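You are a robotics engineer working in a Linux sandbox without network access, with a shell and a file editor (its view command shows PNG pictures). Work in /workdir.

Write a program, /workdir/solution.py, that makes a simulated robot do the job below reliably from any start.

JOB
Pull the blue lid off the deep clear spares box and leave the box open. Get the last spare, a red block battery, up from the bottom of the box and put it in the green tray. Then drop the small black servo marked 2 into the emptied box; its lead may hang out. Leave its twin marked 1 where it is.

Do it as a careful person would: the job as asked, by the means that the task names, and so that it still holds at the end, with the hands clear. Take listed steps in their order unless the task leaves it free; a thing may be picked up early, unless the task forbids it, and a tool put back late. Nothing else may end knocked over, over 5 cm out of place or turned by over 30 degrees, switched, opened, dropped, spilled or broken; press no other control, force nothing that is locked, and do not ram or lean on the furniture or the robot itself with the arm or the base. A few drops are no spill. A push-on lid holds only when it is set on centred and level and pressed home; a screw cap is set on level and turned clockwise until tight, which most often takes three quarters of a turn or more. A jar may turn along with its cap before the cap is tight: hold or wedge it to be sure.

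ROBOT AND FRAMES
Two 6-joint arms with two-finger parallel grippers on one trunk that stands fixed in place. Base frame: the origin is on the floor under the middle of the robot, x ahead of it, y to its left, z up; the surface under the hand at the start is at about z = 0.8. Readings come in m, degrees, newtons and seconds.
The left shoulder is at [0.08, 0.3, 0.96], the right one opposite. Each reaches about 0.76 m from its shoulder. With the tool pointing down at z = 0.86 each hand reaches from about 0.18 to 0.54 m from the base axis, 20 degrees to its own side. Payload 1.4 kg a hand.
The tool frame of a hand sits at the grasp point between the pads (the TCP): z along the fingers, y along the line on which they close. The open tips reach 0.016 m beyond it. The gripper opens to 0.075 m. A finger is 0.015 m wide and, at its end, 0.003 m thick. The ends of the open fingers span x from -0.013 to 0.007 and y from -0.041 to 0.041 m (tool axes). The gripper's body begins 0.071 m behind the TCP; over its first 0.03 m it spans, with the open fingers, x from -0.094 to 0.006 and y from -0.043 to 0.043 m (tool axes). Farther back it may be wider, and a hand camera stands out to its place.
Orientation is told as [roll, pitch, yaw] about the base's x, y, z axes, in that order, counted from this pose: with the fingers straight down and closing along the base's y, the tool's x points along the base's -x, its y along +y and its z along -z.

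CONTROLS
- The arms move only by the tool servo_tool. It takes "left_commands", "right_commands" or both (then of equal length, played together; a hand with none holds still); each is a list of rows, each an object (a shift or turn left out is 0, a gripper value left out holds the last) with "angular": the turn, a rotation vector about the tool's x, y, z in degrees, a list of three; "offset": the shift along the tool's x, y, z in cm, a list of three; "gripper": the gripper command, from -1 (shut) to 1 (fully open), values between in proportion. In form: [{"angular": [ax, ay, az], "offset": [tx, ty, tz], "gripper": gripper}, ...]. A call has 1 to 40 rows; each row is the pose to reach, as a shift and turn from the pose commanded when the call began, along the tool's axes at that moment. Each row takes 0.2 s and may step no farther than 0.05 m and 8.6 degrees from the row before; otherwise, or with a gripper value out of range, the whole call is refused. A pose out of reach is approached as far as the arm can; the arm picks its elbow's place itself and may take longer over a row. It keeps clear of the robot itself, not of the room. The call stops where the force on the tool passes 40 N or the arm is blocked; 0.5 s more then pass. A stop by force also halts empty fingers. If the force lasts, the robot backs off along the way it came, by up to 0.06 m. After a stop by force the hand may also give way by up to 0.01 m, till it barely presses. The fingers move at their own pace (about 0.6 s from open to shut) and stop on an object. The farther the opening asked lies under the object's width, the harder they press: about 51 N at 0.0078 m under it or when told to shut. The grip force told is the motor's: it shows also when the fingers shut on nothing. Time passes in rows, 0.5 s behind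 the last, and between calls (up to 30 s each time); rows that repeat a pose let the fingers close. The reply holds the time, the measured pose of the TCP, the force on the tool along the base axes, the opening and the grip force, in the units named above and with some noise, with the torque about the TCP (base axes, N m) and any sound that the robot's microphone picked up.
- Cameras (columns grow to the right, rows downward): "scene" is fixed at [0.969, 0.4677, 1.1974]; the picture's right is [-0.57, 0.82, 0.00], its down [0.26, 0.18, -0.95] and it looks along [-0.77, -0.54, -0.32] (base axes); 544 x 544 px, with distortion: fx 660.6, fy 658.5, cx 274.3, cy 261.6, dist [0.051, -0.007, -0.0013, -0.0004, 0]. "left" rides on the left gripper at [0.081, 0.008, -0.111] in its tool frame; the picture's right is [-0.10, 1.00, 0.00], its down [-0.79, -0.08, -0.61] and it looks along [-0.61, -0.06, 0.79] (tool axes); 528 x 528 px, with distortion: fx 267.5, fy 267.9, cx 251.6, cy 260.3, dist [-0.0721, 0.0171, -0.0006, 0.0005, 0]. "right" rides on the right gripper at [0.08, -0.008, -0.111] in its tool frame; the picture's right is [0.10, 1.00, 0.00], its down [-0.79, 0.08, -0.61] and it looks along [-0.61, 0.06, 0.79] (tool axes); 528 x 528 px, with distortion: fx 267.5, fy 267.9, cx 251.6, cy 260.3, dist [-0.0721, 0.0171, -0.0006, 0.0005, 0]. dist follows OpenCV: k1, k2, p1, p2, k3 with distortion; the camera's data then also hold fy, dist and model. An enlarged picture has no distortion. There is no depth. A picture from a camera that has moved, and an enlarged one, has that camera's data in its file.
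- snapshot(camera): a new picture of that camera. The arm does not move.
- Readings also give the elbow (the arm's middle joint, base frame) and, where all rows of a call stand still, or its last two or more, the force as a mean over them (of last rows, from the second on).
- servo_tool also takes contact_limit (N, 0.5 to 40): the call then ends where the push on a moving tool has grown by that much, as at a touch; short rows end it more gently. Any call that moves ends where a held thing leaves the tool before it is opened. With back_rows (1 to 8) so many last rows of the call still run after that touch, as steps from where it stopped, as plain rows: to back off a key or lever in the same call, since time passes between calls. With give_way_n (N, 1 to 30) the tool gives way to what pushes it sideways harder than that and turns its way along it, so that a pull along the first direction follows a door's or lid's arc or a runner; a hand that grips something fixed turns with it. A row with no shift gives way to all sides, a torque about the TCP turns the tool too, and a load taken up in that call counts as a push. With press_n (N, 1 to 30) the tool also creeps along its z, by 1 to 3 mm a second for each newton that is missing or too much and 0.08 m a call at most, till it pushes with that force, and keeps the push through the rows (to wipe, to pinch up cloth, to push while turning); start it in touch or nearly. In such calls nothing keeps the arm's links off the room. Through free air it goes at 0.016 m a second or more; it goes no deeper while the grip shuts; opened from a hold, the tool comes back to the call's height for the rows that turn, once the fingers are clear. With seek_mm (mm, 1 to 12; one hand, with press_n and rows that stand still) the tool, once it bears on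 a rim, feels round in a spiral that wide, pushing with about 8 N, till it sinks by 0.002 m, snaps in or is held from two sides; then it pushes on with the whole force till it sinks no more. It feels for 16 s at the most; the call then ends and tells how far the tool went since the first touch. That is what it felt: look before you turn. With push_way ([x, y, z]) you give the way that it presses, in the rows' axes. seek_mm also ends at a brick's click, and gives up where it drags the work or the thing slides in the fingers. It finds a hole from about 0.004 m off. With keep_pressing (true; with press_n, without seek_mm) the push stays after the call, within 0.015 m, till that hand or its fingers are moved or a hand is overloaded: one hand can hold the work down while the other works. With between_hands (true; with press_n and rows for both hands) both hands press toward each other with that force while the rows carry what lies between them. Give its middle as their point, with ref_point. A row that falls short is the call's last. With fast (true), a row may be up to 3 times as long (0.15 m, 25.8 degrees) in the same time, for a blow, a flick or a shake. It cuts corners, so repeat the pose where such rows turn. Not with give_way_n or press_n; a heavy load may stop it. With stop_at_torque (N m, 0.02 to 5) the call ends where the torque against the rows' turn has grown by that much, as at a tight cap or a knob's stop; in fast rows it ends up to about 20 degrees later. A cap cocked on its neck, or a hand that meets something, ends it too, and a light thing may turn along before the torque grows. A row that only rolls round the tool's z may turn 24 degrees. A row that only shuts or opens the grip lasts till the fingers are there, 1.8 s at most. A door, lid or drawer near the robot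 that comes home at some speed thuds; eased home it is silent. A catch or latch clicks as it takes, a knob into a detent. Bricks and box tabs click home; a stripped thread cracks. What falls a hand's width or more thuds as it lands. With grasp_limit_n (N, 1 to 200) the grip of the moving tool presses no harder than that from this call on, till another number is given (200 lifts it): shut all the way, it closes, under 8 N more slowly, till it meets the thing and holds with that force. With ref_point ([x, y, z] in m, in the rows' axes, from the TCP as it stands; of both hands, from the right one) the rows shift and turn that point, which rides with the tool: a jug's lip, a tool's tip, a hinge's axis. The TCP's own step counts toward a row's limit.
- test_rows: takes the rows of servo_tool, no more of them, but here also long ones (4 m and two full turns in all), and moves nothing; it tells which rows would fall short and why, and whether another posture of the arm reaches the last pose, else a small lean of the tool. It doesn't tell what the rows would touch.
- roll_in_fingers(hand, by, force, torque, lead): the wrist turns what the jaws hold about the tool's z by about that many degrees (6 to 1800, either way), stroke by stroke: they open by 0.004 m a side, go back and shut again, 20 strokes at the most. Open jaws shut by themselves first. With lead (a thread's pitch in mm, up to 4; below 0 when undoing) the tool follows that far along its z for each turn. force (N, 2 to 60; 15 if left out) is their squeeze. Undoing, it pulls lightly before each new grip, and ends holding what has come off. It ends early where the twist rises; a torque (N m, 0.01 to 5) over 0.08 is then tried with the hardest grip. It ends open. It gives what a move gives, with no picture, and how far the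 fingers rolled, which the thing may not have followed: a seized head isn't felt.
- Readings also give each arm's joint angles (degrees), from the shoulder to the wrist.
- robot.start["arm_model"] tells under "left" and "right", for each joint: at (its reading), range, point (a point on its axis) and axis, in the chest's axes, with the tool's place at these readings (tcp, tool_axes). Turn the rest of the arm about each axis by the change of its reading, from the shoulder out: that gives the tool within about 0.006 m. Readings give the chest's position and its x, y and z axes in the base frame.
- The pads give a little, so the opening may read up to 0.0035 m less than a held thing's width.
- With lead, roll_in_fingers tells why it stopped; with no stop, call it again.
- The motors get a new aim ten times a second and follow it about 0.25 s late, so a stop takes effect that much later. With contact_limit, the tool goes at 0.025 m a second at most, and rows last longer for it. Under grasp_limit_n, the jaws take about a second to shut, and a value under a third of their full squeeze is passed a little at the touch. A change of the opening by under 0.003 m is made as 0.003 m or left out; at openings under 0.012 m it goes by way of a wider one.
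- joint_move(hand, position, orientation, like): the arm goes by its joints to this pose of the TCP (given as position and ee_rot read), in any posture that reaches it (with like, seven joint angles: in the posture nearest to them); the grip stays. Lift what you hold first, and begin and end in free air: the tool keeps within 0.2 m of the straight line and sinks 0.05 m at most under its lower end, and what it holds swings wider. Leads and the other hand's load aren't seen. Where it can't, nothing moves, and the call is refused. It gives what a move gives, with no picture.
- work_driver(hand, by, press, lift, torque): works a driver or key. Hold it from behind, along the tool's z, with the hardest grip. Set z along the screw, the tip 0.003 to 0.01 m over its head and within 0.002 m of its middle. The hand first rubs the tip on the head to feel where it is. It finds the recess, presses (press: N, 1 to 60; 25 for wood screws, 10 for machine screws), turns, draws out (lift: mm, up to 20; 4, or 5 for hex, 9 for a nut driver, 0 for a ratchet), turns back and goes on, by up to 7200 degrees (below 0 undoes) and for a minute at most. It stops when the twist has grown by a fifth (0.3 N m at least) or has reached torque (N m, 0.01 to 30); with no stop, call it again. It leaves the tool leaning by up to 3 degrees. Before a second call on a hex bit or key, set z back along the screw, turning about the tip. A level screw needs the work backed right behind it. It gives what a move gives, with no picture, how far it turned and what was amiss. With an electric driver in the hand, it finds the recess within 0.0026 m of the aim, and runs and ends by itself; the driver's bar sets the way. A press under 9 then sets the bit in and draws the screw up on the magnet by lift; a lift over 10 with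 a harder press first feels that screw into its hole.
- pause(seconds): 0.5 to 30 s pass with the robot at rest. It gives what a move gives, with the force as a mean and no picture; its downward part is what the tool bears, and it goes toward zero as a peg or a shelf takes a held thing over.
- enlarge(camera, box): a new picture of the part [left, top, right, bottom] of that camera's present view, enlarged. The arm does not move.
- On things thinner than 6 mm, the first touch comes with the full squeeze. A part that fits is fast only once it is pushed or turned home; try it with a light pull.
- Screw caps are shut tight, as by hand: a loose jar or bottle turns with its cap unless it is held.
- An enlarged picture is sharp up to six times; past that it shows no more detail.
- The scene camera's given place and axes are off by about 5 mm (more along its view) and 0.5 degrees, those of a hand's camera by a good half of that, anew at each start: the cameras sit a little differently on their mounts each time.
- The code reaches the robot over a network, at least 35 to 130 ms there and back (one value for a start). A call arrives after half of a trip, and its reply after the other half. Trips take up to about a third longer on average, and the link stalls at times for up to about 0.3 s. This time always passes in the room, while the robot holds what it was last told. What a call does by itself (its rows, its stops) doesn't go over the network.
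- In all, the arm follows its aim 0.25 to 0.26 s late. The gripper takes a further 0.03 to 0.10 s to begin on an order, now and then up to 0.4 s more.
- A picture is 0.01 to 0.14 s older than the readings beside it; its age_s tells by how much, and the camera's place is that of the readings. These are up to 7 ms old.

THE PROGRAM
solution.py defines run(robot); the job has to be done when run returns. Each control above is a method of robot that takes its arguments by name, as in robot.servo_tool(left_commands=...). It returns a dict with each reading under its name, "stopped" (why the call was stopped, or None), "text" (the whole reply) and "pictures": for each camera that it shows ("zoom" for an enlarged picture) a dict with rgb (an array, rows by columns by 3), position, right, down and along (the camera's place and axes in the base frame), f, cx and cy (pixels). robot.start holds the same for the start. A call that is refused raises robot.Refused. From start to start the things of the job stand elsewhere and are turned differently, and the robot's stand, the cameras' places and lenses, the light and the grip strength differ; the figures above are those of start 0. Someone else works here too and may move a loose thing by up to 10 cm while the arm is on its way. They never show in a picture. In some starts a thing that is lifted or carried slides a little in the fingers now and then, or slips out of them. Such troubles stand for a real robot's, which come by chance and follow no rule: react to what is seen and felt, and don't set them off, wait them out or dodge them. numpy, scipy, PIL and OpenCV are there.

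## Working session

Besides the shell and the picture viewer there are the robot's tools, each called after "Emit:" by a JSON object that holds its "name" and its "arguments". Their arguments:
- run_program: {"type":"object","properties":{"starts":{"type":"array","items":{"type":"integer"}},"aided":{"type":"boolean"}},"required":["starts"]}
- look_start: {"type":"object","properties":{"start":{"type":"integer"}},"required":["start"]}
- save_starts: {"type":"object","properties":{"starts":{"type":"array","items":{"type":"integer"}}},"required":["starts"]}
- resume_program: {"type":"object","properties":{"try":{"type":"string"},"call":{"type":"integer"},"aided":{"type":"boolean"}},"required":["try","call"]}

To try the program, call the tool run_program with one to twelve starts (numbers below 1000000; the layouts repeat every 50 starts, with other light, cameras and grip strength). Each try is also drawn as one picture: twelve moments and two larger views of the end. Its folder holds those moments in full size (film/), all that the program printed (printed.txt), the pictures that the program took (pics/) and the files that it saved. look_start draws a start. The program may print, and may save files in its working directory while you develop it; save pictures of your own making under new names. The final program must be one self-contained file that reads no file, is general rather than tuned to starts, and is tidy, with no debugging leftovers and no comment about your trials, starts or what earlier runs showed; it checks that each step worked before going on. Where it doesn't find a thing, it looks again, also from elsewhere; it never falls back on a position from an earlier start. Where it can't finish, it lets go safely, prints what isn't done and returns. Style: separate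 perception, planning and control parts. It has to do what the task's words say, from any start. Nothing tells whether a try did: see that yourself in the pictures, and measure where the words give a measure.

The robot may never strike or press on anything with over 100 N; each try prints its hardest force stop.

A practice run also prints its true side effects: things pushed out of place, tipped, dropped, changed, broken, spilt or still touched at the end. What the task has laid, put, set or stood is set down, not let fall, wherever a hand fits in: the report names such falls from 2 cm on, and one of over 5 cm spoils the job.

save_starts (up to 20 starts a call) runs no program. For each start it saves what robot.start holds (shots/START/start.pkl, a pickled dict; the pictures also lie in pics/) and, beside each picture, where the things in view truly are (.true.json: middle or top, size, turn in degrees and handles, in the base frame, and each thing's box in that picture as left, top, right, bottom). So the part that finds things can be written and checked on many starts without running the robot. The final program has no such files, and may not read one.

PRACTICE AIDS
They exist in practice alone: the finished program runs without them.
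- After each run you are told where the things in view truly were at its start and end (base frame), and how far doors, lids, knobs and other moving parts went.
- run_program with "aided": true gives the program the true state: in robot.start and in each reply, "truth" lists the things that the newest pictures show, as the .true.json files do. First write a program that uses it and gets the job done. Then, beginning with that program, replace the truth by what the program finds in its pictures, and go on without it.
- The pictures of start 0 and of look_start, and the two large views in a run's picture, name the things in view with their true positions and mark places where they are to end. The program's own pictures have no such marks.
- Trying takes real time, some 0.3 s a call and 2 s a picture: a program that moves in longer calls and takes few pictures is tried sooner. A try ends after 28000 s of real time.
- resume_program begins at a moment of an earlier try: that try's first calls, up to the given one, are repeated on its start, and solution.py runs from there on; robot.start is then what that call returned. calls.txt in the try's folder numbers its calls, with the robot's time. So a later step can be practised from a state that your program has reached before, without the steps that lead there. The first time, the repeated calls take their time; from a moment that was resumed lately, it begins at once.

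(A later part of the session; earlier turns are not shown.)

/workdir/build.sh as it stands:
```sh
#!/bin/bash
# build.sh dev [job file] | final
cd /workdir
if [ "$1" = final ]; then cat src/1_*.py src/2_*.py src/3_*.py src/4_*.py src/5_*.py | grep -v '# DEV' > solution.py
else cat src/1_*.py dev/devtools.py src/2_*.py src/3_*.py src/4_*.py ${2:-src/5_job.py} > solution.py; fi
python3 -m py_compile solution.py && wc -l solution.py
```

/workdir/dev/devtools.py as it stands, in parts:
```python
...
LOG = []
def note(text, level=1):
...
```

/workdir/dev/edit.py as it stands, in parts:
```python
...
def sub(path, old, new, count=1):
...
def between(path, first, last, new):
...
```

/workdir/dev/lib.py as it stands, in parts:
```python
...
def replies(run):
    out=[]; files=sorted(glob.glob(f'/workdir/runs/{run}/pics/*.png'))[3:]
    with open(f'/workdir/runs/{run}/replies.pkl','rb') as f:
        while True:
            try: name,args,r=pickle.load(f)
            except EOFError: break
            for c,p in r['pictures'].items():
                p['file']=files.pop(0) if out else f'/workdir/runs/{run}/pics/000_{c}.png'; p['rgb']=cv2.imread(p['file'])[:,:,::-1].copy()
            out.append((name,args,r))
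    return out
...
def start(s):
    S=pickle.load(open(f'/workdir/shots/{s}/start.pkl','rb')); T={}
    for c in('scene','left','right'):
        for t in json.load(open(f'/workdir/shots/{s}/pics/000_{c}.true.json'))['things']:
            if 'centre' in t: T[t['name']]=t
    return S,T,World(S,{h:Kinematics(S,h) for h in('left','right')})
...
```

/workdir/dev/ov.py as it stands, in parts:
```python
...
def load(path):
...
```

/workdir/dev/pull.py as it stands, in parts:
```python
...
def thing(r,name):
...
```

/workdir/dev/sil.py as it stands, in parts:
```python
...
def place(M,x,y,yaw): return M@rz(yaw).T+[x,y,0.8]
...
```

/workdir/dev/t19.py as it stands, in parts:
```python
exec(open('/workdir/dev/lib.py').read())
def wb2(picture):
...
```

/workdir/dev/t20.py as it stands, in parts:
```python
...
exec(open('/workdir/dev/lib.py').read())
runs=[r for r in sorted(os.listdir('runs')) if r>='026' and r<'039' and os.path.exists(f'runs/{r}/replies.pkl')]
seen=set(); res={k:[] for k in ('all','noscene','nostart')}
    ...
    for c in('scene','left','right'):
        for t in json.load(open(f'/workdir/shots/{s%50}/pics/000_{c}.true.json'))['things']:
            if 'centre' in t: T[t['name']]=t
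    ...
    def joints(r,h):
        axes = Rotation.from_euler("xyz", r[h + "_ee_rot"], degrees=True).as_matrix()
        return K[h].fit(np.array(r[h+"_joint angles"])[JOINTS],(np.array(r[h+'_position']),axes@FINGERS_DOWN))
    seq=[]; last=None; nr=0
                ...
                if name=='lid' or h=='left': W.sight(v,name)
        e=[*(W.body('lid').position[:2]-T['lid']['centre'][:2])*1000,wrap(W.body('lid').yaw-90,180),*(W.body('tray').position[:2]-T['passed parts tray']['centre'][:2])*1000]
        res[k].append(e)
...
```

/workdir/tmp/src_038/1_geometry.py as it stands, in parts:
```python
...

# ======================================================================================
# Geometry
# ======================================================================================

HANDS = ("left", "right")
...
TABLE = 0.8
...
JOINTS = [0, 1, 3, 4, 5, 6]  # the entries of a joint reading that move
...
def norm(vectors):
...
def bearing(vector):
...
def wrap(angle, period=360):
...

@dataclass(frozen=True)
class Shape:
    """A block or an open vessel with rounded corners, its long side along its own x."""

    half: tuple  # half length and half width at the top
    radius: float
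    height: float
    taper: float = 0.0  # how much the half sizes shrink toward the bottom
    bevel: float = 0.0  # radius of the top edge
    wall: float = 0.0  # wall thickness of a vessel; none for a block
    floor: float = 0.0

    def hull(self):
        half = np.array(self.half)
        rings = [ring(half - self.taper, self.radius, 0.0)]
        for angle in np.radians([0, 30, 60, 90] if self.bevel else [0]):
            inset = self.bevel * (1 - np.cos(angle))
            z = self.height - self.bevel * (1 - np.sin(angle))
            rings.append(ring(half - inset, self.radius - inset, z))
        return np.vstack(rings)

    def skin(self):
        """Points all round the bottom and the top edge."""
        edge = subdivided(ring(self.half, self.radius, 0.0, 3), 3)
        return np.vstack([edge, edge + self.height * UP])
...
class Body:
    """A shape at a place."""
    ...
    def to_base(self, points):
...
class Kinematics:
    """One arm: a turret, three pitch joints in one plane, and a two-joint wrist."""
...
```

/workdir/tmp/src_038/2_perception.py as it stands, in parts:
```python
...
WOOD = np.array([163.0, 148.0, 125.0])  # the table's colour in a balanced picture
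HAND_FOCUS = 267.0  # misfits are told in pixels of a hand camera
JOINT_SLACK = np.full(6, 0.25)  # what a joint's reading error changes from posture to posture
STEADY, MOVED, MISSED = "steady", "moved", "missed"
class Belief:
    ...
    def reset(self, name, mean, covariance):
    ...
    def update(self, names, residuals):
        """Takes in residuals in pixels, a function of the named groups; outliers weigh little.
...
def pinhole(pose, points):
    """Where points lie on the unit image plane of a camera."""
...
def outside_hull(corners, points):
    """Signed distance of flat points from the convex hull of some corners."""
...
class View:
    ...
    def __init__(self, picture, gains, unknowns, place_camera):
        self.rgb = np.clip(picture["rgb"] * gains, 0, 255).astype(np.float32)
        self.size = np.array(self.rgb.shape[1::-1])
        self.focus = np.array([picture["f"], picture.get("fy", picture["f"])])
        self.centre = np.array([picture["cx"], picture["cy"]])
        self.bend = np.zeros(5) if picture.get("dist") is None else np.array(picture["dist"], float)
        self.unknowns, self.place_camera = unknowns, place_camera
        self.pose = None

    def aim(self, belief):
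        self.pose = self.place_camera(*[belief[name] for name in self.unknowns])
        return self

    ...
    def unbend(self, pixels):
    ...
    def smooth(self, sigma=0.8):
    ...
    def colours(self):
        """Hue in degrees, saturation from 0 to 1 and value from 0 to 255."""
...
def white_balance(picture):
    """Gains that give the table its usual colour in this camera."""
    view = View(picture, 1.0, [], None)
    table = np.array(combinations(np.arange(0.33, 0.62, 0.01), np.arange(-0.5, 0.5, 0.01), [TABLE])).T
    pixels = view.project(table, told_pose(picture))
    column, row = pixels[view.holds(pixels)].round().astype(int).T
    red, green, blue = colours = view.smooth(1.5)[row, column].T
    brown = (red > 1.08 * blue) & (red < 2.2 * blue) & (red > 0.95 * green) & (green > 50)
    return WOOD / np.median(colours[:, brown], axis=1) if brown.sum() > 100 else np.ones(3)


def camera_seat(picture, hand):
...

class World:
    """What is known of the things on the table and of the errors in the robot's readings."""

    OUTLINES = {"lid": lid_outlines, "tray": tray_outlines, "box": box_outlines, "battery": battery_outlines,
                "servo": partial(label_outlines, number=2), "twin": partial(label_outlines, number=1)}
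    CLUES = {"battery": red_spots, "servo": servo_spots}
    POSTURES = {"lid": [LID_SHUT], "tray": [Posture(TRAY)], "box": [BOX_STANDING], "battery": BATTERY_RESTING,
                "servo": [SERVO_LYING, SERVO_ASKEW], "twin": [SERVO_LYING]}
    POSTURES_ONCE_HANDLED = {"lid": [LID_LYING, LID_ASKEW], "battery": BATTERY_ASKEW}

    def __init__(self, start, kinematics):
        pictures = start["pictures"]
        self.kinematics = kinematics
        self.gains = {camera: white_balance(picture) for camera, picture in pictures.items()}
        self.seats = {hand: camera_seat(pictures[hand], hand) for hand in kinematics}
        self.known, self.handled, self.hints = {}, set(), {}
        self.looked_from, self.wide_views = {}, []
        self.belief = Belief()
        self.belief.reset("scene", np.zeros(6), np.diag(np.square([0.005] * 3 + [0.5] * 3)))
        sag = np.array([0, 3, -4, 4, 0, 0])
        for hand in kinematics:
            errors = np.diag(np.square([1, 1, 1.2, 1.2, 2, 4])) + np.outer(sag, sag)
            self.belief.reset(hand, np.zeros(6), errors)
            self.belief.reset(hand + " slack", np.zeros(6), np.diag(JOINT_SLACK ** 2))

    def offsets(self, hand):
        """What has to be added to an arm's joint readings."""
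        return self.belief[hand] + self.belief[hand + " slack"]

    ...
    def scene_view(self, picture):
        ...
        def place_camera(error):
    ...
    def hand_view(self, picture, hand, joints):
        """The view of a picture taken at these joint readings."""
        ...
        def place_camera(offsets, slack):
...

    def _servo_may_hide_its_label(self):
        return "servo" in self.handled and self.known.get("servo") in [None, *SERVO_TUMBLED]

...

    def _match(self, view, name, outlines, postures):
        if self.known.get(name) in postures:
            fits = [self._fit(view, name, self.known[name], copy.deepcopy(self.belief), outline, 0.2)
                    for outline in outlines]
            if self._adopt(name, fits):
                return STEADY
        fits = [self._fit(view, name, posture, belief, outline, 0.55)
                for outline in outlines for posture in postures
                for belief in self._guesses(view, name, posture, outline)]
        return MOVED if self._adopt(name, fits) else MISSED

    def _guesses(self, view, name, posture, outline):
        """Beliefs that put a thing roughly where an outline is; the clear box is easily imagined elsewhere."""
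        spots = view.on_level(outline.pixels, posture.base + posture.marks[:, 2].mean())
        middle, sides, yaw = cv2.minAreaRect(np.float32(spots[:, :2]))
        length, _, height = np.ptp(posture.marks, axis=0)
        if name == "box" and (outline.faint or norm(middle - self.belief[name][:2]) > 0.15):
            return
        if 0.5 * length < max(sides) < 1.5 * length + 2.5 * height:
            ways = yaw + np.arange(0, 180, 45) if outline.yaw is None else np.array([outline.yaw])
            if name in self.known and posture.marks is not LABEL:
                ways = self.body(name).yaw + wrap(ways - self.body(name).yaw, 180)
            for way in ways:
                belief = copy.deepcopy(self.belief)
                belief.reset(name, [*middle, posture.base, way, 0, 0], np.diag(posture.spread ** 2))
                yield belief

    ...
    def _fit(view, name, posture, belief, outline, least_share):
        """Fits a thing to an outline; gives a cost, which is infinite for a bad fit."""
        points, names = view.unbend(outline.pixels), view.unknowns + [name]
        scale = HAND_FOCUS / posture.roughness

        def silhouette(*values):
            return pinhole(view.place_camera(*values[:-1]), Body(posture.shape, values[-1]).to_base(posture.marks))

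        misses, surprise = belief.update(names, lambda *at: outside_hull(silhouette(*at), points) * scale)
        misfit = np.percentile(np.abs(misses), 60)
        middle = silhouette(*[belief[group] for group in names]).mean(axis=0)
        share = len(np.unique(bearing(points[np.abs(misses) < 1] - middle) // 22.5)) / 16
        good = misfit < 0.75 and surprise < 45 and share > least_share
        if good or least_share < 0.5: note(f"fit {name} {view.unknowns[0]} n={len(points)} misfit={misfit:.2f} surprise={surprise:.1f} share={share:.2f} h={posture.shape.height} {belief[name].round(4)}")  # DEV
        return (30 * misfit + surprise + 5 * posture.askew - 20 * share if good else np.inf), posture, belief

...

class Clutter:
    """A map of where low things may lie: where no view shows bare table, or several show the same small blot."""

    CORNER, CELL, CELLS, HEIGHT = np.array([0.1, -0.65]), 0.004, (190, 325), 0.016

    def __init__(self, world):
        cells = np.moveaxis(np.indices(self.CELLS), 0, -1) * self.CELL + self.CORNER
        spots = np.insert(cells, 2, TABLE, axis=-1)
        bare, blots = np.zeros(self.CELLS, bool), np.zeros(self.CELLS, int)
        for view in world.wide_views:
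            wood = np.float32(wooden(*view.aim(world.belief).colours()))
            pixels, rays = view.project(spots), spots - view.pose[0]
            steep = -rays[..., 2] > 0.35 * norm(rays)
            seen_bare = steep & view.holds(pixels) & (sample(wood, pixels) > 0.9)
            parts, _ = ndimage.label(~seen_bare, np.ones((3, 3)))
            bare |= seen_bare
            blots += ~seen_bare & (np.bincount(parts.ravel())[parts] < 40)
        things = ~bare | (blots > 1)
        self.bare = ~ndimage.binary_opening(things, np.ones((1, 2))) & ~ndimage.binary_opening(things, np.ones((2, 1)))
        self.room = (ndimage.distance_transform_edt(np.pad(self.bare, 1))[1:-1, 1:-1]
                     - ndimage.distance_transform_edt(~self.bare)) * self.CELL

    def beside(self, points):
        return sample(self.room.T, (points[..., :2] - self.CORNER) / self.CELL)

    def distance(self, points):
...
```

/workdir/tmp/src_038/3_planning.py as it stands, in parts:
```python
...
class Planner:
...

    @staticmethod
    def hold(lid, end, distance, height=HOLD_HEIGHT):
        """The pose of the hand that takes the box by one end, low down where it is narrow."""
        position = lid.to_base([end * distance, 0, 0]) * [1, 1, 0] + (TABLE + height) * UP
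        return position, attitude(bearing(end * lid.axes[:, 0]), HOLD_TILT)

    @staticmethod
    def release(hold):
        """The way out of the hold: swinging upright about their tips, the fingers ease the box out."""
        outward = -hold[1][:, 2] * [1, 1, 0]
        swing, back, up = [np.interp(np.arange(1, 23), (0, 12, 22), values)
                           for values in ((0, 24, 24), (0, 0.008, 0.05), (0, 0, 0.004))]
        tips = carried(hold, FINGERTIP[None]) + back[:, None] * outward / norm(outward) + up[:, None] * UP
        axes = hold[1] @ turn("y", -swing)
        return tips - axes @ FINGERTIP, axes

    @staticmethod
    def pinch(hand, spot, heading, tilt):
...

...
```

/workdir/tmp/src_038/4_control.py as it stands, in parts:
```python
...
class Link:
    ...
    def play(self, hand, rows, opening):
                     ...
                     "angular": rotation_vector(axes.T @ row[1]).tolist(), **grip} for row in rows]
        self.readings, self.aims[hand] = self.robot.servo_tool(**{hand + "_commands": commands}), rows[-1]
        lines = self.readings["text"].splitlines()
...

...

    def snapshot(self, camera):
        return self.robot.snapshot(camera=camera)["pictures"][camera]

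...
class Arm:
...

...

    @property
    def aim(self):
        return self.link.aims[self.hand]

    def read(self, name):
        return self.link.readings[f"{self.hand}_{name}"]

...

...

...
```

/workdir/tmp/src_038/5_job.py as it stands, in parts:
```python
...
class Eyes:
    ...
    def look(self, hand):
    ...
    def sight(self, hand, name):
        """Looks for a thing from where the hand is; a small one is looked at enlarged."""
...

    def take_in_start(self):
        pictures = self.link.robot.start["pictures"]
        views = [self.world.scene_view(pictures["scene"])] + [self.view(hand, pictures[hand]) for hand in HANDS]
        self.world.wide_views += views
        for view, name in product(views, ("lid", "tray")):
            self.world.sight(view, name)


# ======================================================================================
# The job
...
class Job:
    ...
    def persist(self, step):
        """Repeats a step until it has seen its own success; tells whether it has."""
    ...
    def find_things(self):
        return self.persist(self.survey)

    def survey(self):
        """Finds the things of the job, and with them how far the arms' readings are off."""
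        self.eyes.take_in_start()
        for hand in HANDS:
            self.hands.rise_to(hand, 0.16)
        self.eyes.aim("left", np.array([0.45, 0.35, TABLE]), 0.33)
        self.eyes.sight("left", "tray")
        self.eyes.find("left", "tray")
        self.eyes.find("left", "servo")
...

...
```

```bash
cd /workdir && cat dev/edit.py && cat > dev/t21.py <<'E'
# fresh fits under the prior calibration: how often is the best one wrong, by share
exec(open('/workdir/dev/lib.py').read())
def truth(s):
    T={}
    for c in('scene','left','right'):
        for t in json.load(open(f'/workdir/shots/{s%50}/pics/000_{c}.true.json'))['things']:
            if 'centre' in t: T[t['name']]=t
    return T
rows=[]
def test(W0,T,h,p,q,tag):
    W=copy.copy(W0); W.belief=copy.deepcopy(W0.belief); W.looked_from={}
    v=W.hand_view(p,h,q)
    for name,key in (('lid','lid'),('tray','passed parts tray')):
        if key not in T: continue
        posture=W.POSTURES[name][0]
        for o in W.OUTLINES[name](v):
            fits=[]
            for b in W._guesses(v,name,posture,o):
                LOG.clear(); c,_,b=W._fit(v,name,posture,b,o,0.0)
                f=dict(x.split('=') for x in LOG[-1].split() if '=' in x)
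                if np.isfinite(c): fits.append((c,float(f['share']),float(f['misfit']),float(f['surprise']),norm(b[name][:2]-T[key]['centre'][:2]),abs(wrap(b[name][3]-T[key].get('turn',T[key].get('yaw',0)),180))))
            if fits:
                old=[f for f in fits if f[1]>0.55]
                rows.append((tag,name,min(fits),min(old) if old else None))
print(truth(0)['lid'])
for s in list(range(50))+list(range(1000,1050)):
    S=pickle.load(open(f'shots/{s}/start.pkl','rb')); K={h:Kinematics(S,h) for h in HANDS}; W0=World(S,K)
    for h in HANDS: test(W0,truth(s),h,S['pictures'][h],np.array(S[h+'_joint angles'])[JOINTS],f'{s}{h}')
runs=[r for r in sorted(os.listdir('runs')) if r>='034' and r<'039' and os.path.exists(f'runs/{r}/replies.pkl')]
for run in runs:
    s=int(run.split('start')[1]); R=replies(run); S=R[0][2]
    if S['time']>1: continue
    K={h:Kinematics(S,h) for h in HANDS}; W0=World(S,K); k=0
    for n,a,r in R[1:]:
        if n=='servo_tool': last=r
        if n=='snapshot':
            h=a['camera']; k+=1; test(W0,truth(s),h,r['pictures'][h],np.array(last[h+'_joint angles'])[JOINTS],f'{run}#{k}')
            if h=='right': break
pickle.dump(rows,open('tmp/rows.pkl','wb'))
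E
(timeout 570 python3 dev/t21.py; python3 - <<'E'
import pickle,numpy as np
rows=pickle.load(open('/workdir/tmp/rows.pkl','rb'))
for name in ('lid','tray'):
  for k,lab in ((2,'best first'),(3,'old')):
    v=np.array([r[k] for r in rows if r[1]==name and r[k]]); wrong=(v[:,4]>0.06)|(v[:,5]>20)
    print(name,lab,[(lo,int(((v[:,1]>lo)&(v[:,1]<=lo+.125)).sum()),int((wrong&(v[:,1]>lo)&(v[:,1]<=lo+.125)).sum())) for lo in np.arange(0.01,1,.125).round(3).tolist()])
for r in rows:
    for k in (2,3):
        if r[k] and r[k][1]>0.55 and (r[k][4]>0.06 or r[k][5]>20): print(r[0],r[1],k,np.round(r[k],2))
E
)
```

```text
G,P,L,C,J=['/workdir/src/'+f for f in ('1_geometry.py','2_perception.py','3_planning.py','4_control.py','5_job.py')]
def sub(path, old, new, count=1):
    s=open(path).read(); assert s.count(old)>=1, (path, old)
    assert count!=1 or s.count(old)==1, ('many', old)
    open(path,'w').write(s.replace(old,new))
def between(path, first, last, new):
    s=open(path).read(); a=s.index(first); b=s.index(last,a) if last else len(s)
    open(path,'w').write(s[:a]+new+s[b:])
{'name': 'lid', 'centre': [0.38, -0.15, 0.859], 'size': [0.17, 0.098, 0.017], 'yaw': -90.0, 'tilt': 0, 'foot_top_z': [0.851, 0.868], 'box': [352, 98, 534, 278]}
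lid best first [(0.01, 8, 8), (0.135, 8, 0), (0.26, 12, 3), (0.385, 16, 4), (0.51, 36, 2), (0.635, 37, 0), (0.76, 22, 0), (0.885, 92, 0)]
lid old [(0.01, 0, 0), (0.135, 0, 0), (0.26, 0, 0), (0.385, 0, 0), (0.51, 39, 5), (0.635, 37, 0), (0.76, 22, 0), (0.885, 92, 0)]
tray best first [(0.01, 1, 0), (0.135, 7, 2), (0.26, 13, 2), (0.385, 12, 1), (0.51, 26, 1), (0.635, 29, 1), (0.76, 50, 0), (0.885, 56, 0)]
tray old [(0.01, 0, 0), (0.135, 0, 0), (0.26, 0, 0), (0.385, 0, 0), (0.51, 31, 6), (0.635, 32, 4), (0.76, 50, 0), (0.885, 56, 0)]
4right tray 2 [-0.12  0.75  0.47  0.8   0.08  5.96]
4right tray 3 [-0.12  0.75  0.47  0.8   0.08  5.96]
11left tray 3 [6.930e+00 6.900e-01 2.600e-01 1.300e+01 8.000e-02 8.805e+01]
16right lid 3 [2.443e+01 5.600e-01 7.300e-01 1.380e+01 7.000e-02 8.757e+01]
25right lid 3 [1.466e+01 5.600e-01 3.400e-01 1.560e+01 7.000e-02 8.808e+01]
39left tray 3 [1.501e+01 6.200e-01 3.500e-01 1.700e+01 7.000e-02 8.129e+01]
39right lid 2 [1.517e+01 5.600e-01 4.900e-01 1.170e+01 5.000e-02 8.467e+01]
39right lid 3 [1.517e+01 5.600e-01 4.900e-01 1.170e+01 5.000e-02 8.467e+01]
48left tray 3 [13.46  0.62  0.39 14.2   0.09 88.88]
1011left tray 3 [5.920e+00 6.900e-01 2.200e-01 1.310e+01 8.000e-02 8.762e+01]
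1026right lid 2 [1.310e+01 5.600e-01 4.700e-01 1.030e+01 7.000e-02 8.855e+01]
1026right lid 3 [1.310e+01 5.600e-01 4.700e-01 1.030e+01 7.000e-02 8.855e+01]
1039left tray 3 [1.513e+01 6.900e-01 3.700e-01 1.790e+01 6.000e-02 7.957e+01]
1048left tray 2 [ 8.39  0.62  0.23 14.    0.09 89.41]
1048left tray 3 [ 8.39  0.62  0.23 14.    0.09 89.41]
035_start37#2 lid 3 [23.49  0.56  0.55 18.2   0.08 28.04]
036_start39#1 tray 3 [15.05  0.62  0.31 18.3   0.12 84.22]
037_start39#1 tray 3 [13.63  0.62  0.28 17.8   0.11 84.08]
038_start102#1 tray 3 [14.33  0.62  0.15 22.2   0.11 83.94]
```

```bash
cd /workdir && python3 - <<'E'
exec(open('dev/edit.py').read())
sub(P,'''    red, green, blue = colours = view.smooth(1.5)[row, column].T
    brown = (red > 1.08 * blue) & (red < 2.2 * blue) & (red > 0.95 * green) & (green > 50)
    return WOOD / np.median(colours[:, brown], axis=1) if brown.sum() > 100 else np.ones(3)
''','''    colours = view.smooth(1.5)[row, column]
    red = colours[:, 0]
    brown = (red > 0.45 * np.percentile(red, 75)) & (red > 0.9 * colours.max(axis=1))
    return WOOD / np.median(colours[brown], axis=0) if brown.sum() > 100 else np.ones(3)
''')
sub(P,'''JOINT_SLACK = np.full''','''SAG = np.array([0, 3, -4, 4, 0, 0])  # the pitch joints' reading errors go together like this
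READING_ERRORS = np.diag(np.square([1, 1, 1.2, 1.2, 2, 4])) + np.outer(SAG, SAG)
JOINT_SLACK = np.full''')
between(P,'''        sag = np.array([0, 3, -4, 4, 0, 0])
''','''    def offsets(self, hand):''','''        self.start_over()

    def start_over(self):
        """Gives up all that has been concluded from the pictures."""
        self.known.clear()
        self.wide_views.clear()
        for hand in self.kinematics:
            self.belief.reset(hand, np.zeros(6), READING_ERRORS)
            self.belief.reset(hand + " slack", np.zeros(6), np.diag(JOINT_SLACK ** 2))

''')
sub(P,'''    def _servo_may_hide_its_label(self):''','''    def glimpse(self, view, name):
        """Takes from a far or chance view no more than a hint of where to look for a thing."""
        fits = self._fresh_fits(view, name, self.OUTLINES[name](view), self.POSTURES[name])
        if fits:
            best = min(fits, key=Fit.cost)
            self.hints[name] = Body(best.posture.shape, best.belief[name]).middle

    def _servo_may_hide_its_label(self):''')
between(P,'''    def _match(self, view, name, outlines, postures):''','''    def _guesses(self''','''    def _match(self, view, name, outlines, postures):
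        fits = []
        if self.known.get(name) in postures:
            fits = [self._fit(view, name, self.known[name], copy.deepcopy(self.belief), outline)
                    for outline in outlines]
        steady = [fit for fit in fits if fit.bears_out()]
        fits = steady or self._fresh_fits(view, name, outlines, postures)
        if not fits:
            return MISSED
        best = min(fits, key=Fit.cost)
        if name in self.known and norm(best.belief[name][:3] - self.belief[name][:3]) > 0.012: note(f"SHIFT {name} {self.belief[name].round(3)} -> {best.belief[name].round(3)}")  # DEV
        note(f"adopt {name} {view.unknowns[0]} {bool(steady)} misfit={best.misfit:.2f} surprise={best.surprise:.1f} share={best.share:.2f} h={best.posture.shape.height} {best.belief[name].round(4)}")  # DEV
        self.known[name], self.belief = best.posture, best.belief
        return STEADY if steady else MOVED

    def _fresh_fits(self, view, name, outlines, postures):
        fits = [self._fit(view, name, posture, belief, outline)
                for outline in outlines for posture in postures
                for belief in self._guesses(view, name, posture, outline)]
        for fit in fits: fit.bears_out() and not fit.convinces() and note(f"weak {name} misfit={fit.misfit:.2f} surprise={fit.surprise:.1f} share={fit.share:.2f} {fit.belief[name].round(4)}")  # DEV
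        return [fit for fit in fits if fit.convinces()]

''')
between(P,'''    @staticmethod
    def _fit(view''','''class Clutter:''','''    @staticmethod
    def _fit(view, name, posture, belief, outline):
        points, names = view.unbend(outline.pixels), view.unknowns + [name]
        scale = HAND_FOCUS / posture.roughness

        def silhouette(*values):
            marks = Body(posture.shape, values[-1]).to_base(posture.marks)
            return pinhole(view.place_camera(*values[:-1]), marks)

        misses, surprise = belief.update(names, lambda *at: outside_hull(silhouette(*at), points) * scale)
        middle = silhouette(*[belief[group] for group in names]).mean(axis=0)
        share = len(np.unique(bearing(points[np.abs(misses) < 1] - middle) // 22.5)) / 16
        if name in World.POSTURES and (np.percentile(np.abs(misses), 60) >= 0.75 or surprise >= 45) and np.percentile(np.abs(misses), 60) < 1.5: note(f"poor {name} misfit={np.percentile(np.abs(misses), 60):.2f} surprise={surprise:.1f} share={share:.2f} h={posture.shape.height}")  # DEV
        return Fit(posture, belief, np.percentile(np.abs(misses), 60), surprise, share)


''')
sub(P,'''class World:
''','''@dataclass
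class Fit:
    """A thing fitted to an outline, and the belief that follows from it."""

    posture: Posture
    belief: Belief
    misfit: float  # in pixels
    surprise: float  # how many variances the belief had to move
    share: float  # of the way round the thing, along which the outline agrees

    def cost(self):
        return 30 * self.misfit + self.surprise + 5 * self.posture.askew - 20 * self.share

    def bears_out(self):
        """Whether it is good enough to keep a known place."""
        return self.misfit < 0.75 and self.surprise < 45 and self.share > 0.2

    def convinces(self):
        """Whether it is good enough to give a new place; part of an outline fits wrong places too."""
        return self.bears_out() and self.share > (0.55 if self.surprise < 6 else 0.7)


class World:
''')
between(J,'''    def take_in_start(self):''','''

# ======================================================================================
# The job''','''    def take_in_start(self):
        """Draws hints from the start's pictures, and looks over the table on the left."""
        pictures = self.link.robot.start["pictures"]
        views = [self.world.hand_view(pictures[hand], hand, self.start_joints[hand]) for hand in HANDS]
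        self.world.wide_views += views
        self.aim("left", np.array([0.45, 0.35, TABLE]), 0.33)
        for view, name in product([self.world.scene_view(pictures["scene"]), *views, self.look("left")], ("lid", "tray")):
            self.world.glimpse(view, name)
''')
E
sed -n 1,12p dev/t17.py; cat dev/t17.py | wc -l
```

```text
exec(open('/workdir/dev/lib.py').read())
ims=[]
for run in sys.argv[1:]:
    job=Job(Replay(run))
    def stop(*a): raise EOFError
    job.planner.lid_rest=stop
    try: job.survey(); job.pull_lid()
    except (EOFError,Setback) as e: pass
    W=job.world; C=Clutter(W); print(run,len(W.wide_views))
    ims.append(cv2.resize(np.uint8(C.bare)[::-1,::-1]*255,(650,380),interpolation=0))
save('/workdir/tmp/m.png',ims,2)
11
```

```bash
cd /workdir && python3 - <<'E'
exec(open('dev/edit.py').read())
between(J,'''    def take_in_start(self):''','''

# ======================================================================================
# The job''','''    def take_in_start(self):
        pictures = self.link.readings["pictures"]
        self.world.wide_views += [self.view(hand, pictures[hand]) for hand in HANDS]
        for view in self.world.wide_views + [self.world.scene_view(pictures["scene"])]:
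            self.world.glimpse(view, "lid")
            self.world.glimpse(view, "tray")
''')
sub(J,'''        return self.persist(self.survey)
''','''        self.eyes.take_in_start()
        return self.persist(self.survey)
''')
sub(J,'''        self.eyes.take_in_start()
        for hand in HANDS:''','''        self.world.start_over()
        for hand in HANDS:''')
sub(J,'''        self.eyes.sight("left", "tray")
''','''        self.world.glimpse(self.eyes.look("left"), "tray")
''')
sub(P,'''        self.wide_views.clear()
''','')
sub(P,'''        self.rgb = np.clip(picture["rgb"] * gains, 0, 255).astype(np.float32)
        self.size = np.array(self.rgb.shape[1::-1])
''','''        self.raw, self.gains = picture["rgb"], gains
        self.size = np.array(self.raw.shape[1::-1])
''')
sub(P,'''    def aim(self, belief):
        self.pose =''','''    @property
    def rgb(self):
        return np.clip(self.raw * np.float32(self.gains), 0, 255)

    def aim(self, belief):
        self.pose =''')
E
cat > dev/t22.py <<'E'
# hints from the start pictures against the truth
exec(open('/workdir/dev/lib.py').read())
def truth(s):
    T={}
    for c in('scene','left','right'):
        for t in json.load(open(f'/workdir/shots/{s}/pics/000_{c}.true.json'))['things']:
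            if 'centre' in t: T[t['name']]=t
    return T
class Fake:
    class Refused(Exception): pass
E={'lid':[],'tray':[]}; tt=[]
for s in sorted(map(int,os.listdir('shots'))):
    r=Fake(); r.start=pickle.load(open(f'shots/{s}/start.pkl','rb')); T=truth(s); t=time.time()
    job=Job(r); job.eyes.take_in_start(); tt.append(time.time()-t)
    for name,key in (('lid','lid'),('tray','passed parts tray')):
        h=job.world.hints.get(name)
        E[name].append((s,np.nan if h is None else norm(h[:2]-T[key]['centre'][:2])))
print('time',np.mean(tt))
for k,v in E.items():
    v=np.array(v); print(k,'none',v[np.isnan(v[:,1]),0].astype(int),'err',np.nanpercentile(v[:,1],[50,90,98,100]).round(3),v[v[:,1]>0.04])
E
timeout 570 python3 dev/t22.py
```

```text
time 0.4508582830429077
lid none [] err [0.008 0.015 0.018 0.02 ] []
tray none [33] err [0.011 0.025 0.036 0.05 ] [[  43.        0.0503]
 [1006.        0.0459]
 [1033.        0.0435]]
```

```bash
cd /workdir && ./build.sh dev && grep -n "SETBACK\|TROUBLE\|SHIFT" runs/038_start{45,46,47,49,102,160,222}/log.txt | cut -c1-200; grep -n -B14 "SETBACK" runs/038_start160/log.txt | cut -c1-200
```

```text
1968 solution.py
runs/038_start102/log.txt:208:212.2 TROUBLE stopped in row 3 (left hand): the held thing left the tool; the commanded pose is now the measured one
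runs/038_start102/log.txt:209:SETBACK stopped in row 3 (left hand): the held thing left the tool; the commanded pose is now the measured one
runs/038_start160/log.txt:211:SETBACK something is in the way of the left hand
197-servo grasp right 0.048 cost inf tilt 0.0 skew 20 slope 0 q [  25.   83. -122. -141.   90.   44.]
198-207.9 l [0.7233 0.0767 0.8736] F=[-9.1, 2.8, 0.7] op=0.0381 gf=0.0 q=[ 20.  65.  47.   8.  82. -24.]  
199-picture #37 ['left']
200-picture #38 ['zoom']
201-label [288. 312.] 0.54 0.89
202-label [451. 310.] 0.93 0.71
203-fit servo left n=56 misfit=0.05 surprise=0.1 share=1.00 h=0.012 [  0.7481   0.0643   0.8    -37.6099   0.0015  -0.0003]
204-label [288. 312.] 0.54 0.89
205-label [451. 310.] 0.93 0.71
206-fit twin left n=56 misfit=0.13 surprise=2.8 share=1.00 h=0.012 [  0.7985   0.0685   0.8001 -37.9333  -0.0041  -0.002 ]
207-209.5 l [0.7321 0.0719 0.8328] F=[-8.2, 3.5, 1.5] op=0.0381 gf=0.0 q=[ 20.  73.  40.   7.  83. -24.]  
208-210.5 l [0.7334 0.0713 0.8349] F=[-7.1, 2.4, 0.6] op=0.0381 gf=0.0 q=[ 20.  73.  40.   7.  83. -24.]  
209-211.6 l [0.7361 0.0712 0.8411] F=[-7.7, 2.2, 1.0] op=0.0381 gf=0.0 q=[ 20.  73.  39.   7.  83. -24.]  
210-214.1 l [0.7395 0.07   0.8372] F=[5.0, -2.0, 4.7] op=0.0381 gf=0.0 q=[ 20.  74.  40.   4.  84. -24.]  
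211:SETBACK something is in the way of the left hand
```

Emit:
{"name": "run_program", "arguments": {"starts": [48,1011,1026,1039,1008,1034], "aided": false}}

```text
start 48: the program ran to its end; ended at 267 s after 141 calls; force stops 0; side effects: none; picture: runs/044_start48/film.png
truly, at the start (base frame, m): spares box middle [0.43, -0.1, 0.83], turned -90.0 degrees; block battery middle [0.43, -0.13, 0.828], turned -90.0 degrees; passed parts tray top [0.398, 0.118, 0.803], turned -144.0 degrees; number two micro servo middle [0.685, 0.098, 0.806], turned -39.0 degrees; passed parts tray middle [0.398, 0.118, 0.811], turned -144.0 degrees; lid middle [0.43, -0.1, 0.859], turned -90.0 degrees; wire offcut middle [0.6, -0.311, 0.801], turned -80.0 degrees; brass standoff middle [0.597, 0.383, 0.802], turned -50.0 degrees; small nylon gear middle [0.63, 0.32, 0.804], turned -90.0 degrees; power bank middle [0.611, 0.137, 0.807], turned -84.0 degrees; splitter board middle [0.615, -0.125, 0.804], turned -102.0 degrees; servo holder middle [0.635, 0.46, 0.808], turned -90.0 degrees; splitter board middle [0.69, -0.2, 0.804], turned -82.0 degrees; big speed controller middle [0.685, 0.179, 0.805], turned -63.0 degrees; motor wire middle [0.671, 0.139, 0.803]; motor wire middle [0.677, 0.141, 0.804]
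truly, at the end (base frame, m): spares box middle [0.43, -0.09, 0.83], turned -89.0 degrees; block battery middle [0.396, 0.116, 0.828], turned -129.0 degrees; passed parts tray top [0.398, 0.118, 0.803], turned -144.0 degrees; number two micro servo middle [0.431, -0.092, 0.812], turned 5.0 degrees; lid middle [0.516, 0.3, 0.808], turned -60.0 degrees; brass standoff middle [0.597, 0.383, 0.802], turned -50.0 degrees; servo lead middle [0.46, -0.145, 0.832]; wire offcut middle [0.6, -0.311, 0.801], turned -80.0 degrees; servo holder middle [0.635, 0.46, 0.808], turned -90.0 degrees; passed parts tray middle [0.398, 0.118, 0.811], turned -144.0 degrees; small nylon gear middle [0.63, 0.32, 0.804], turned -90.0 degrees; soldering iron middle [0.723, -0.43, 0.84], turned -90.0 degrees; number two servo shaft middle [0.435, -0.076, 0.808], turned to 20.0 degrees (shut -90.0, open 90.0); iron cord middle [0.691, -0.532, 0.808]; number two servo plug middle [0.518, -0.095, 0.802], turned 19.0 degrees; power bank middle [0.611, 0.137, 0.807], turned -84.0 degrees
truly, parts that move: number two servo shaft turns from -90 (shut) to 90 (open) degrees: 20 at the start, 20 to 20 on the way, 20 at the end; big controller brake switch slides from 0 (shut) to 2 (open) mm: 0 at the start, 0 to 0 on the way, 0 at the end; number one servo shaft turns from -90 (shut) to 90 (open) degrees: -35 at the start, -35 to -35 on the way, -35 at the end
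The job is done.

start 1011: the program ran to its end; ended at 273 s after 151 calls; force stops 0; side effects: none; picture: runs/044_start1011/film.png
truly, at the start (base frame, m): spares box middle [0.43, -0.1, 0.83], turned -90.0 degrees; passed parts tray top [0.494, 0.235, 0.803], turned -97.0 degrees; number two micro servo middle [0.685, 0.098, 0.806], turned -39.0 degrees; passed parts tray middle [0.494, 0.235, 0.811], turned -97.0 degrees; lid middle [0.43, -0.1, 0.859], turned -90.0 degrees; wire offcut middle [0.6, -0.311, 0.801], turned -80.0 degrees; brass standoff middle [0.597, 0.383, 0.802], turned -50.0 degrees; small nylon gear middle [0.63, 0.32, 0.804], turned -90.0 degrees; wire offcut middle [0.635, -0.331, 0.801], turned -30.0 degrees; power bank middle [0.611, 0.137, 0.807], turned -84.0 degrees; splitter board middle [0.615, -0.125, 0.804], turned -102.0 degrees; big speed controller middle [0.685, 0.179, 0.805], turned -63.0 degrees; splitter board middle [0.69, -0.2, 0.804], turned -82.0 degrees; motor wire middle [0.671, 0.139, 0.803]; motor wire middle [0.677, 0.141, 0.804]; battery lead middle [0.724, 0.177, 0.802]
truly, at the end (base frame, m): spares box middle [0.431, -0.093, 0.83], turned -90.0 degrees; block battery middle [0.495, 0.239, 0.828], turned -80.0 degrees; passed parts tray top [0.494, 0.235, 0.803], turned -97.0 degrees; number two micro servo middle [0.439, -0.095, 0.812], turned 2.0 degrees; lid middle [0.484, 0.459, 0.808], turned -30.0 degrees; passed parts tray middle [0.494, 0.235, 0.811], turned -97.0 degrees; brass standoff middle [0.597, 0.383, 0.802], turned -50.0 degrees; servo lead middle [0.465, -0.148, 0.833]; wire offcut middle [0.6, -0.311, 0.801], turned -80.0 degrees; small nylon gear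 middle [0.63, 0.32, 0.804], turned -90.0 degrees; wire offcut middle [0.635, -0.331, 0.801], turned -30.0 degrees; soldering iron middle [0.723, -0.43, 0.84], turned -90.0 degrees; number two servo shaft middle [0.444, -0.079, 0.808], turned to 20.0 degrees (shut -90.0, open 90.0); number two servo plug middle [0.525, -0.099, 0.802], turned 17.0 degrees; iron cord middle [0.691, -0.532, 0.808]; power bank middle [0.611, 0.137, 0.807], turned -84.0 degrees
truly, parts that move: number two servo shaft turns from -90 (shut) to 90 (open) degrees: 20 at the start, 20 to 20 on the way, 20 at the end; centre button slides from 0 (shut) to 2 (open) mm: -0 at the start, -0 to -0 on the way, -0 at the end; tester power switch turns from 0 (shut) to 24 (open) degrees: -0 at the start, -0 to -0 on the way, -0 at the end; big controller brake switch slides from 0 (shut) to 2 (open) mm: 0 at the start, 0 to 0 on the way, 0 at the end; number one servo shaft turns from -90 (shut) to 90 (open) degrees: -35 at the start, -35 to -35 on the way, -35 at the end
The job is done.

start 1026: the program ran to its end; ended at 284 s after 150 calls; force stops 0; side effects: none; picture: runs/044_start1026/film.png
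truly, at the start (base frame, m): spares box middle [0.43, -0.2, 0.83], turned -90.0 degrees; block battery middle [0.43, -0.23, 0.828], turned -90.0 degrees; passed parts tray top [0.453, 0.132, 0.803], turned -108.0 degrees; number two micro servo middle [0.685, -0.002, 0.806], turned -39.0 degrees; lid middle [0.43, -0.2, 0.859], turned -90.0 degrees; passed parts tray middle [0.453, 0.132, 0.811], turned -108.0 degrees; brass standoff middle [0.597, 0.283, 0.802], turned -50.0 degrees; small nylon gear middle [0.63, 0.22, 0.804], turned -90.0 degrees; servo holder middle [0.635, 0.36, 0.808], turned -90.0 degrees; battery pack middle [0.635, 0.5, 0.829], turned -80.0 degrees; splitter board middle [0.615, -0.225, 0.804], turned -102.0 degrees; battery pack middle [0.608, 0.558, 0.807], turned -104.0 degrees; power bank middle [0.611, 0.037, 0.807], turned -84.0 degrees; big speed controller middle [0.685, 0.079, 0.805], turned -63.0 degrees; sweep button middle [0.766, 0.315, 0.83], slid to -0.0 (shut 0.0, open 0.002); cable tie middle [0.616, -0.085, 0.802], turned 91.0 degrees
truly, at the end (base frame, m): spares box middle [0.43, -0.19, 0.83], turned -89.0 degrees; block battery middle [0.456, 0.135, 0.828], turned -38.0 degrees; passed parts tray top [0.453, 0.132, 0.803], turned -108.0 degrees; number two micro servo middle [0.429, -0.174, 0.816], turned -53.0 degrees; lid middle [0.483, 0.371, 0.808], turned -60.0 degrees; servo lead middle [0.392, -0.22, 0.847]; number two servo plug middle [0.389, -0.197, 0.807], turned 113.0 degrees; number two servo shaft middle [0.443, -0.17, 0.807], turned to 20.0 degrees (shut -90.0, open 90.0); wire offcut middle [0.6, -0.411, 0.801], turned -80.0 degrees; passed parts tray middle [0.453, 0.132, 0.811], turned -108.0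 degrees; splitter board middle [0.615, -0.225, 0.804], turned -102.0 degrees; soldering iron middle [0.723, -0.53, 0.84], turned -90.0 degrees; splitter board middle [0.69, -0.3, 0.804], turned -82.0 degrees; iron stand middle [0.73, -0.53, 0.825], turned -90.0 degrees; iron cord middle [0.691, -0.632, 0.808]
truly, parts that move: sweep button slides from 0 (shut) to 2 (open) mm: -0 at the start, -0 to -0 on the way, -0 at the end; centre button slides from 0 (shut) to 2 (open) mm: -0 at the start, -0 to -0 on the way, -0 at the end; number two servo shaft turns from -90 (shut) to 90 (open) degrees: 20 at the start, 20 to 20 on the way, 20 at the end; tester power switch turns from 0 (shut) to 24 (open) degrees: -0 at the start, -0 to -0 on the way, -0 at the end; parts scale tare button slides from 0 (shut) to 2 (open) mm: -0 at the start, -0 to -0 on the way, -0 at the end; big controller brake switch slides from 0 (shut) to 2 (open) mm: 0 at the start, 0 to 0 on the way, 0 at the end; number one servo shaft turns from -90 (shut) to 90 (open) degrees: -35 at the start, -35 to -35 on the way, -35 at the end
The job is done.

start 1039: the program ran to its end; ended at 259 s after 143 calls; force stops 0; side effects: none; picture: runs/044_start1039/film.png
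truly, at the start (base frame, m): spares box middle [0.43, -0.2, 0.83], turned -90.0 degrees; block battery middle [0.43, -0.23, 0.828], turned -90.0 degrees; passed parts tray top [0.405, 0.082, 0.803], turned 72.0 degrees; number two micro servo middle [0.685, -0.002, 0.806], turned -39.0 degrees; lid middle [0.43, -0.2, 0.859], turned -90.0 degrees; brass standoff middle [0.597, 0.283, 0.802], turned -50.0 degrees; passed parts tray middle [0.405, 0.082, 0.811], turned 72.0 degrees; small nylon gear middle [0.63, 0.22, 0.804], turned -90.0 degrees; battery pack middle [0.635, 0.5, 0.829], turned -80.0 degrees; splitter board middle [0.615, -0.225, 0.804], turned -102.0 degrees; battery pack middle [0.608, 0.558, 0.807], turned -104.0 degrees; power bank middle [0.611, 0.037, 0.807], turned -84.0 degrees; big speed controller middle [0.685, 0.079, 0.805], turned -63.0 degrees; cable tie middle [0.616, -0.085, 0.802], turned 91.0 degrees; motor wire middle [0.671, 0.039, 0.803]; motor wire middle [0.677, 0.041, 0.804]
truly, at the end (base frame, m): spares box middle [0.429, -0.19, 0.83], turned -90.0 degrees; block battery middle [0.4, 0.082, 0.828], turned -141.0 degrees; passed parts tray top [0.405, 0.082, 0.803], turned 72.0 degrees; number two micro servo middle [0.434, -0.187, 0.813], turned -7.0 degrees; lid middle [0.476, 0.289, 0.808], turned -60.0 degrees; servo lead middle [0.449, -0.234, 0.846]; number two servo shaft middle [0.441, -0.173, 0.808], turned to 20.0 degrees (shut -90.0, open 90.0); brass standoff middle [0.597, 0.283, 0.802], turned -50.0 degrees; number two servo plug middle [0.512, -0.203, 0.807], turned 9.0 degrees; passed parts tray middle [0.405, 0.082, 0.811], turned 72.0 degrees; small nylon gear middle [0.63, 0.22, 0.804], turned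 -90.0 degrees; splitter board middle [0.615, -0.225, 0.804], turned -102.0 degrees; soldering iron middle [0.723, -0.53, 0.84], turned -90.0 degrees; splitter board middle [0.69, -0.3, 0.804], turned -82.0 degrees
truly, parts that move: pulse knob turns from 0 (shut) to 270 (open) degrees: 67.5 at the start, 67.5 to 67.5 on the way, 67.5 at the end; sweep button slides from 0 (shut) to 2 (open) mm: -0 at the start, -0 to -0 on the way, -0 at the end; centre button slides from 0 (shut) to 2 (open) mm: -0 at the start, -0 to -0 on the way, -0 at the end; tester power switch turns from 0 (shut) to 24 (open) degrees: -0 at the start, -0 to -0 on the way, -0 at the end; number two servo shaft turns from -90 (shut) to 90 (open) degrees: 20 at the start, 20 to 20 on the way, 20 at the end; store button slides from 0 (shut) to 2 (open) mm: -0 at the start, -0 to -0 on the way, -0 at the end; number one servo shaft turns from -90 (shut) to 90 (open) degrees: -35 at the start, -35 to -35 on the way, -35 at the end; big controller brake switch slides from 0 (shut) to 2 (open) mm: 0 at the start, 0 to 0 on the way, 0 at the end
The job is done.

start 1008: the program ran to its end; ended at 268 s after 140 calls; force stops 0; side effects: none; picture: runs/044_start1008/film.png
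truly, at the start (base frame, m): spares box middle [0.48, -0.1, 0.83], turned -90.0 degrees; block battery middle [0.48, -0.13, 0.828], turned -90.0 degrees; passed parts tray top [0.486, 0.127, 0.803], turned -99.0 degrees; number two micro servo middle [0.735, 0.098, 0.806], turned -39.0 degrees; passed parts tray middle [0.486, 0.127, 0.811], turned -99.0 degrees; lid middle [0.48, -0.1, 0.859], turned -90.0 degrees; brass standoff middle [0.647, 0.383, 0.802], turned -50.0 degrees; small nylon gear middle [0.68, 0.32, 0.804], turned -90.0 degrees; power bank middle [0.661, 0.137, 0.807], turned -84.0 degrees; splitter board middle [0.665, -0.125, 0.804], turned -102.0 degrees; servo holder middle [0.685, 0.46, 0.808], turned -90.0 degrees; big speed controller middle [0.735, 0.179, 0.805], turned -63.0 degrees; splitter board middle [0.74, -0.2, 0.804], turned -82.0 degrees; motor wire middle [0.721, 0.139, 0.803]; motor wire middle [0.727, 0.141, 0.804]; cable tie middle [0.666, 0.015, 0.802], turned 91.0 degrees
truly, at the end (base frame, m): spares box middle [0.479, -0.092, 0.83], turned -89.0 degrees; block battery middle [0.493, 0.128, 0.828], turned 180.0 degrees; passed parts tray top [0.486, 0.127, 0.803], turned -99.0 degrees; number two micro servo middle [0.48, -0.084, 0.811], turned 5.0 degrees; lid middle [0.507, 0.36, 0.808], turned -60.0 degrees; servo lead middle [0.507, -0.146, 0.842]; brass standoff middle [0.647, 0.383, 0.802], turned -50.0 degrees; passed parts tray middle [0.486, 0.127, 0.811], turned -99.0 degrees; servo holder middle [0.685, 0.46, 0.808], turned -90.0 degrees; small nylon gear middle [0.68, 0.32, 0.804], turned -90.0 degrees; number two servo plug middle [0.578, -0.127, 0.806], turned 1.0 degrees; number two servo shaft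 middle [0.484, -0.067, 0.809], turned to 20.0 degrees (shut -90.0, open 90.0); battery pack middle [0.685, 0.6, 0.829], turned -80.0 degrees; soldering iron middle [0.773, -0.43, 0.84], turned -90.0 degrees; battery pack middle [0.658, 0.658, 0.807], turned -104.0 degrees
truly, parts that move: number two servo shaft turns from -90 (shut) to 90 (open) degrees: 20 at the start, 20 to 20 on the way, 20 at the end; sweep button slides from 0 (shut) to 2 (open) mm: -0 at the start, -0 to -0 on the way, -0 at the end; big controller brake switch slides from 0 (shut) to 2 (open) mm: 0 at the start, 0 to 0 on the way, 0 at the end; number one servo shaft turns from -90 (shut) to 90 (open) degrees: -35 at the start, -35 to -35 on the way, -35 at the end
The job is done.

start 1034: the program ran to its end; ended at 274 s after 149 calls; force stops 0; side effects: none; picture: runs/044_start1034/film.png
truly, at the start (base frame, m): spares box middle [0.43, -0.05, 0.83], turned -90.0 degrees; block battery middle [0.43, -0.08, 0.828], turned -90.0 degrees; passed parts tray top [0.439, 0.114, 0.803], turned 14.0 degrees; number two micro servo middle [0.685, 0.148, 0.806], turned -39.0 degrees; passed parts tray middle [0.439, 0.114, 0.811], turned 14.0 degrees; wire offcut middle [0.6, -0.261, 0.801], turned -80.0 degrees; lid middle [0.43, -0.05, 0.859], turned -90.0 degrees; power bank middle [0.611, 0.187, 0.807], turned -84.0 degrees; wire offcut middle [0.635, -0.281, 0.801], turned -30.0 degrees; brass standoff middle [0.597, 0.433, 0.802], turned -50.0 degrees; small nylon gear middle [0.63, 0.37, 0.804], turned -90.0 degrees; motor wire middle [0.671, 0.189, 0.803]; big speed controller middle [0.685, 0.229, 0.805], turned -63.0 degrees; motor wire middle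 [0.677, 0.191, 0.804]; splitter board middle [0.615, -0.075, 0.804], turned -102.0 degrees; cable tie middle [0.616, 0.065, 0.802], turned 91.0 degrees
truly, at the end (base frame, m): spares box middle [0.431, -0.04, 0.83], turned -91.0 degrees; block battery middle [0.436, 0.116, 0.828], turned -99.0 degrees; passed parts tray top [0.439, 0.114, 0.803], turned 14.0 degrees; number two micro servo middle [0.433, -0.043, 0.812], turned 6.0 degrees; lid middle [0.427, 0.325, 0.808], turned -61.0 degrees; brass standoff middle [0.597, 0.433, 0.802], turned -50.0 degrees; wire offcut middle [0.6, -0.261, 0.801], turned -80.0 degrees; small nylon gear middle [0.63, 0.37, 0.804], turned -90.0 degrees; servo lead middle [0.464, -0.095, 0.833]; wire offcut middle [0.635, -0.281, 0.801], turned -30.0 degrees; passed parts tray middle [0.439, 0.114, 0.811], turned 14.0 degrees; soldering iron middle [0.723, -0.38, 0.84], turned -90.0 degrees; iron cord middle [0.691, -0.482, 0.808]; power bank middle [0.611, 0.187, 0.807], turned -84.0 degrees; pliers middle [0.67, -0.638, 0.808], turned -10.0 degrees; number two servo shaft middle [0.437, -0.027, 0.808], turned to 20.0 degrees (shut -90.0, open 90.0)
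truly, parts that move: number two servo shaft turns from -90 (shut) to 90 (open) degrees: 20 at the start, 20 to 20 on the way, 20 at the end; number one servo shaft turns from -90 (shut) to 90 (open) degrees: -35 at the start, -35 to -35 on the way, -35 at the end; big controller brake switch slides from 0 (shut) to 2 (open) mm: 0 at the start, 0 to 0 on the way, 0 at the end
The job is done.
```

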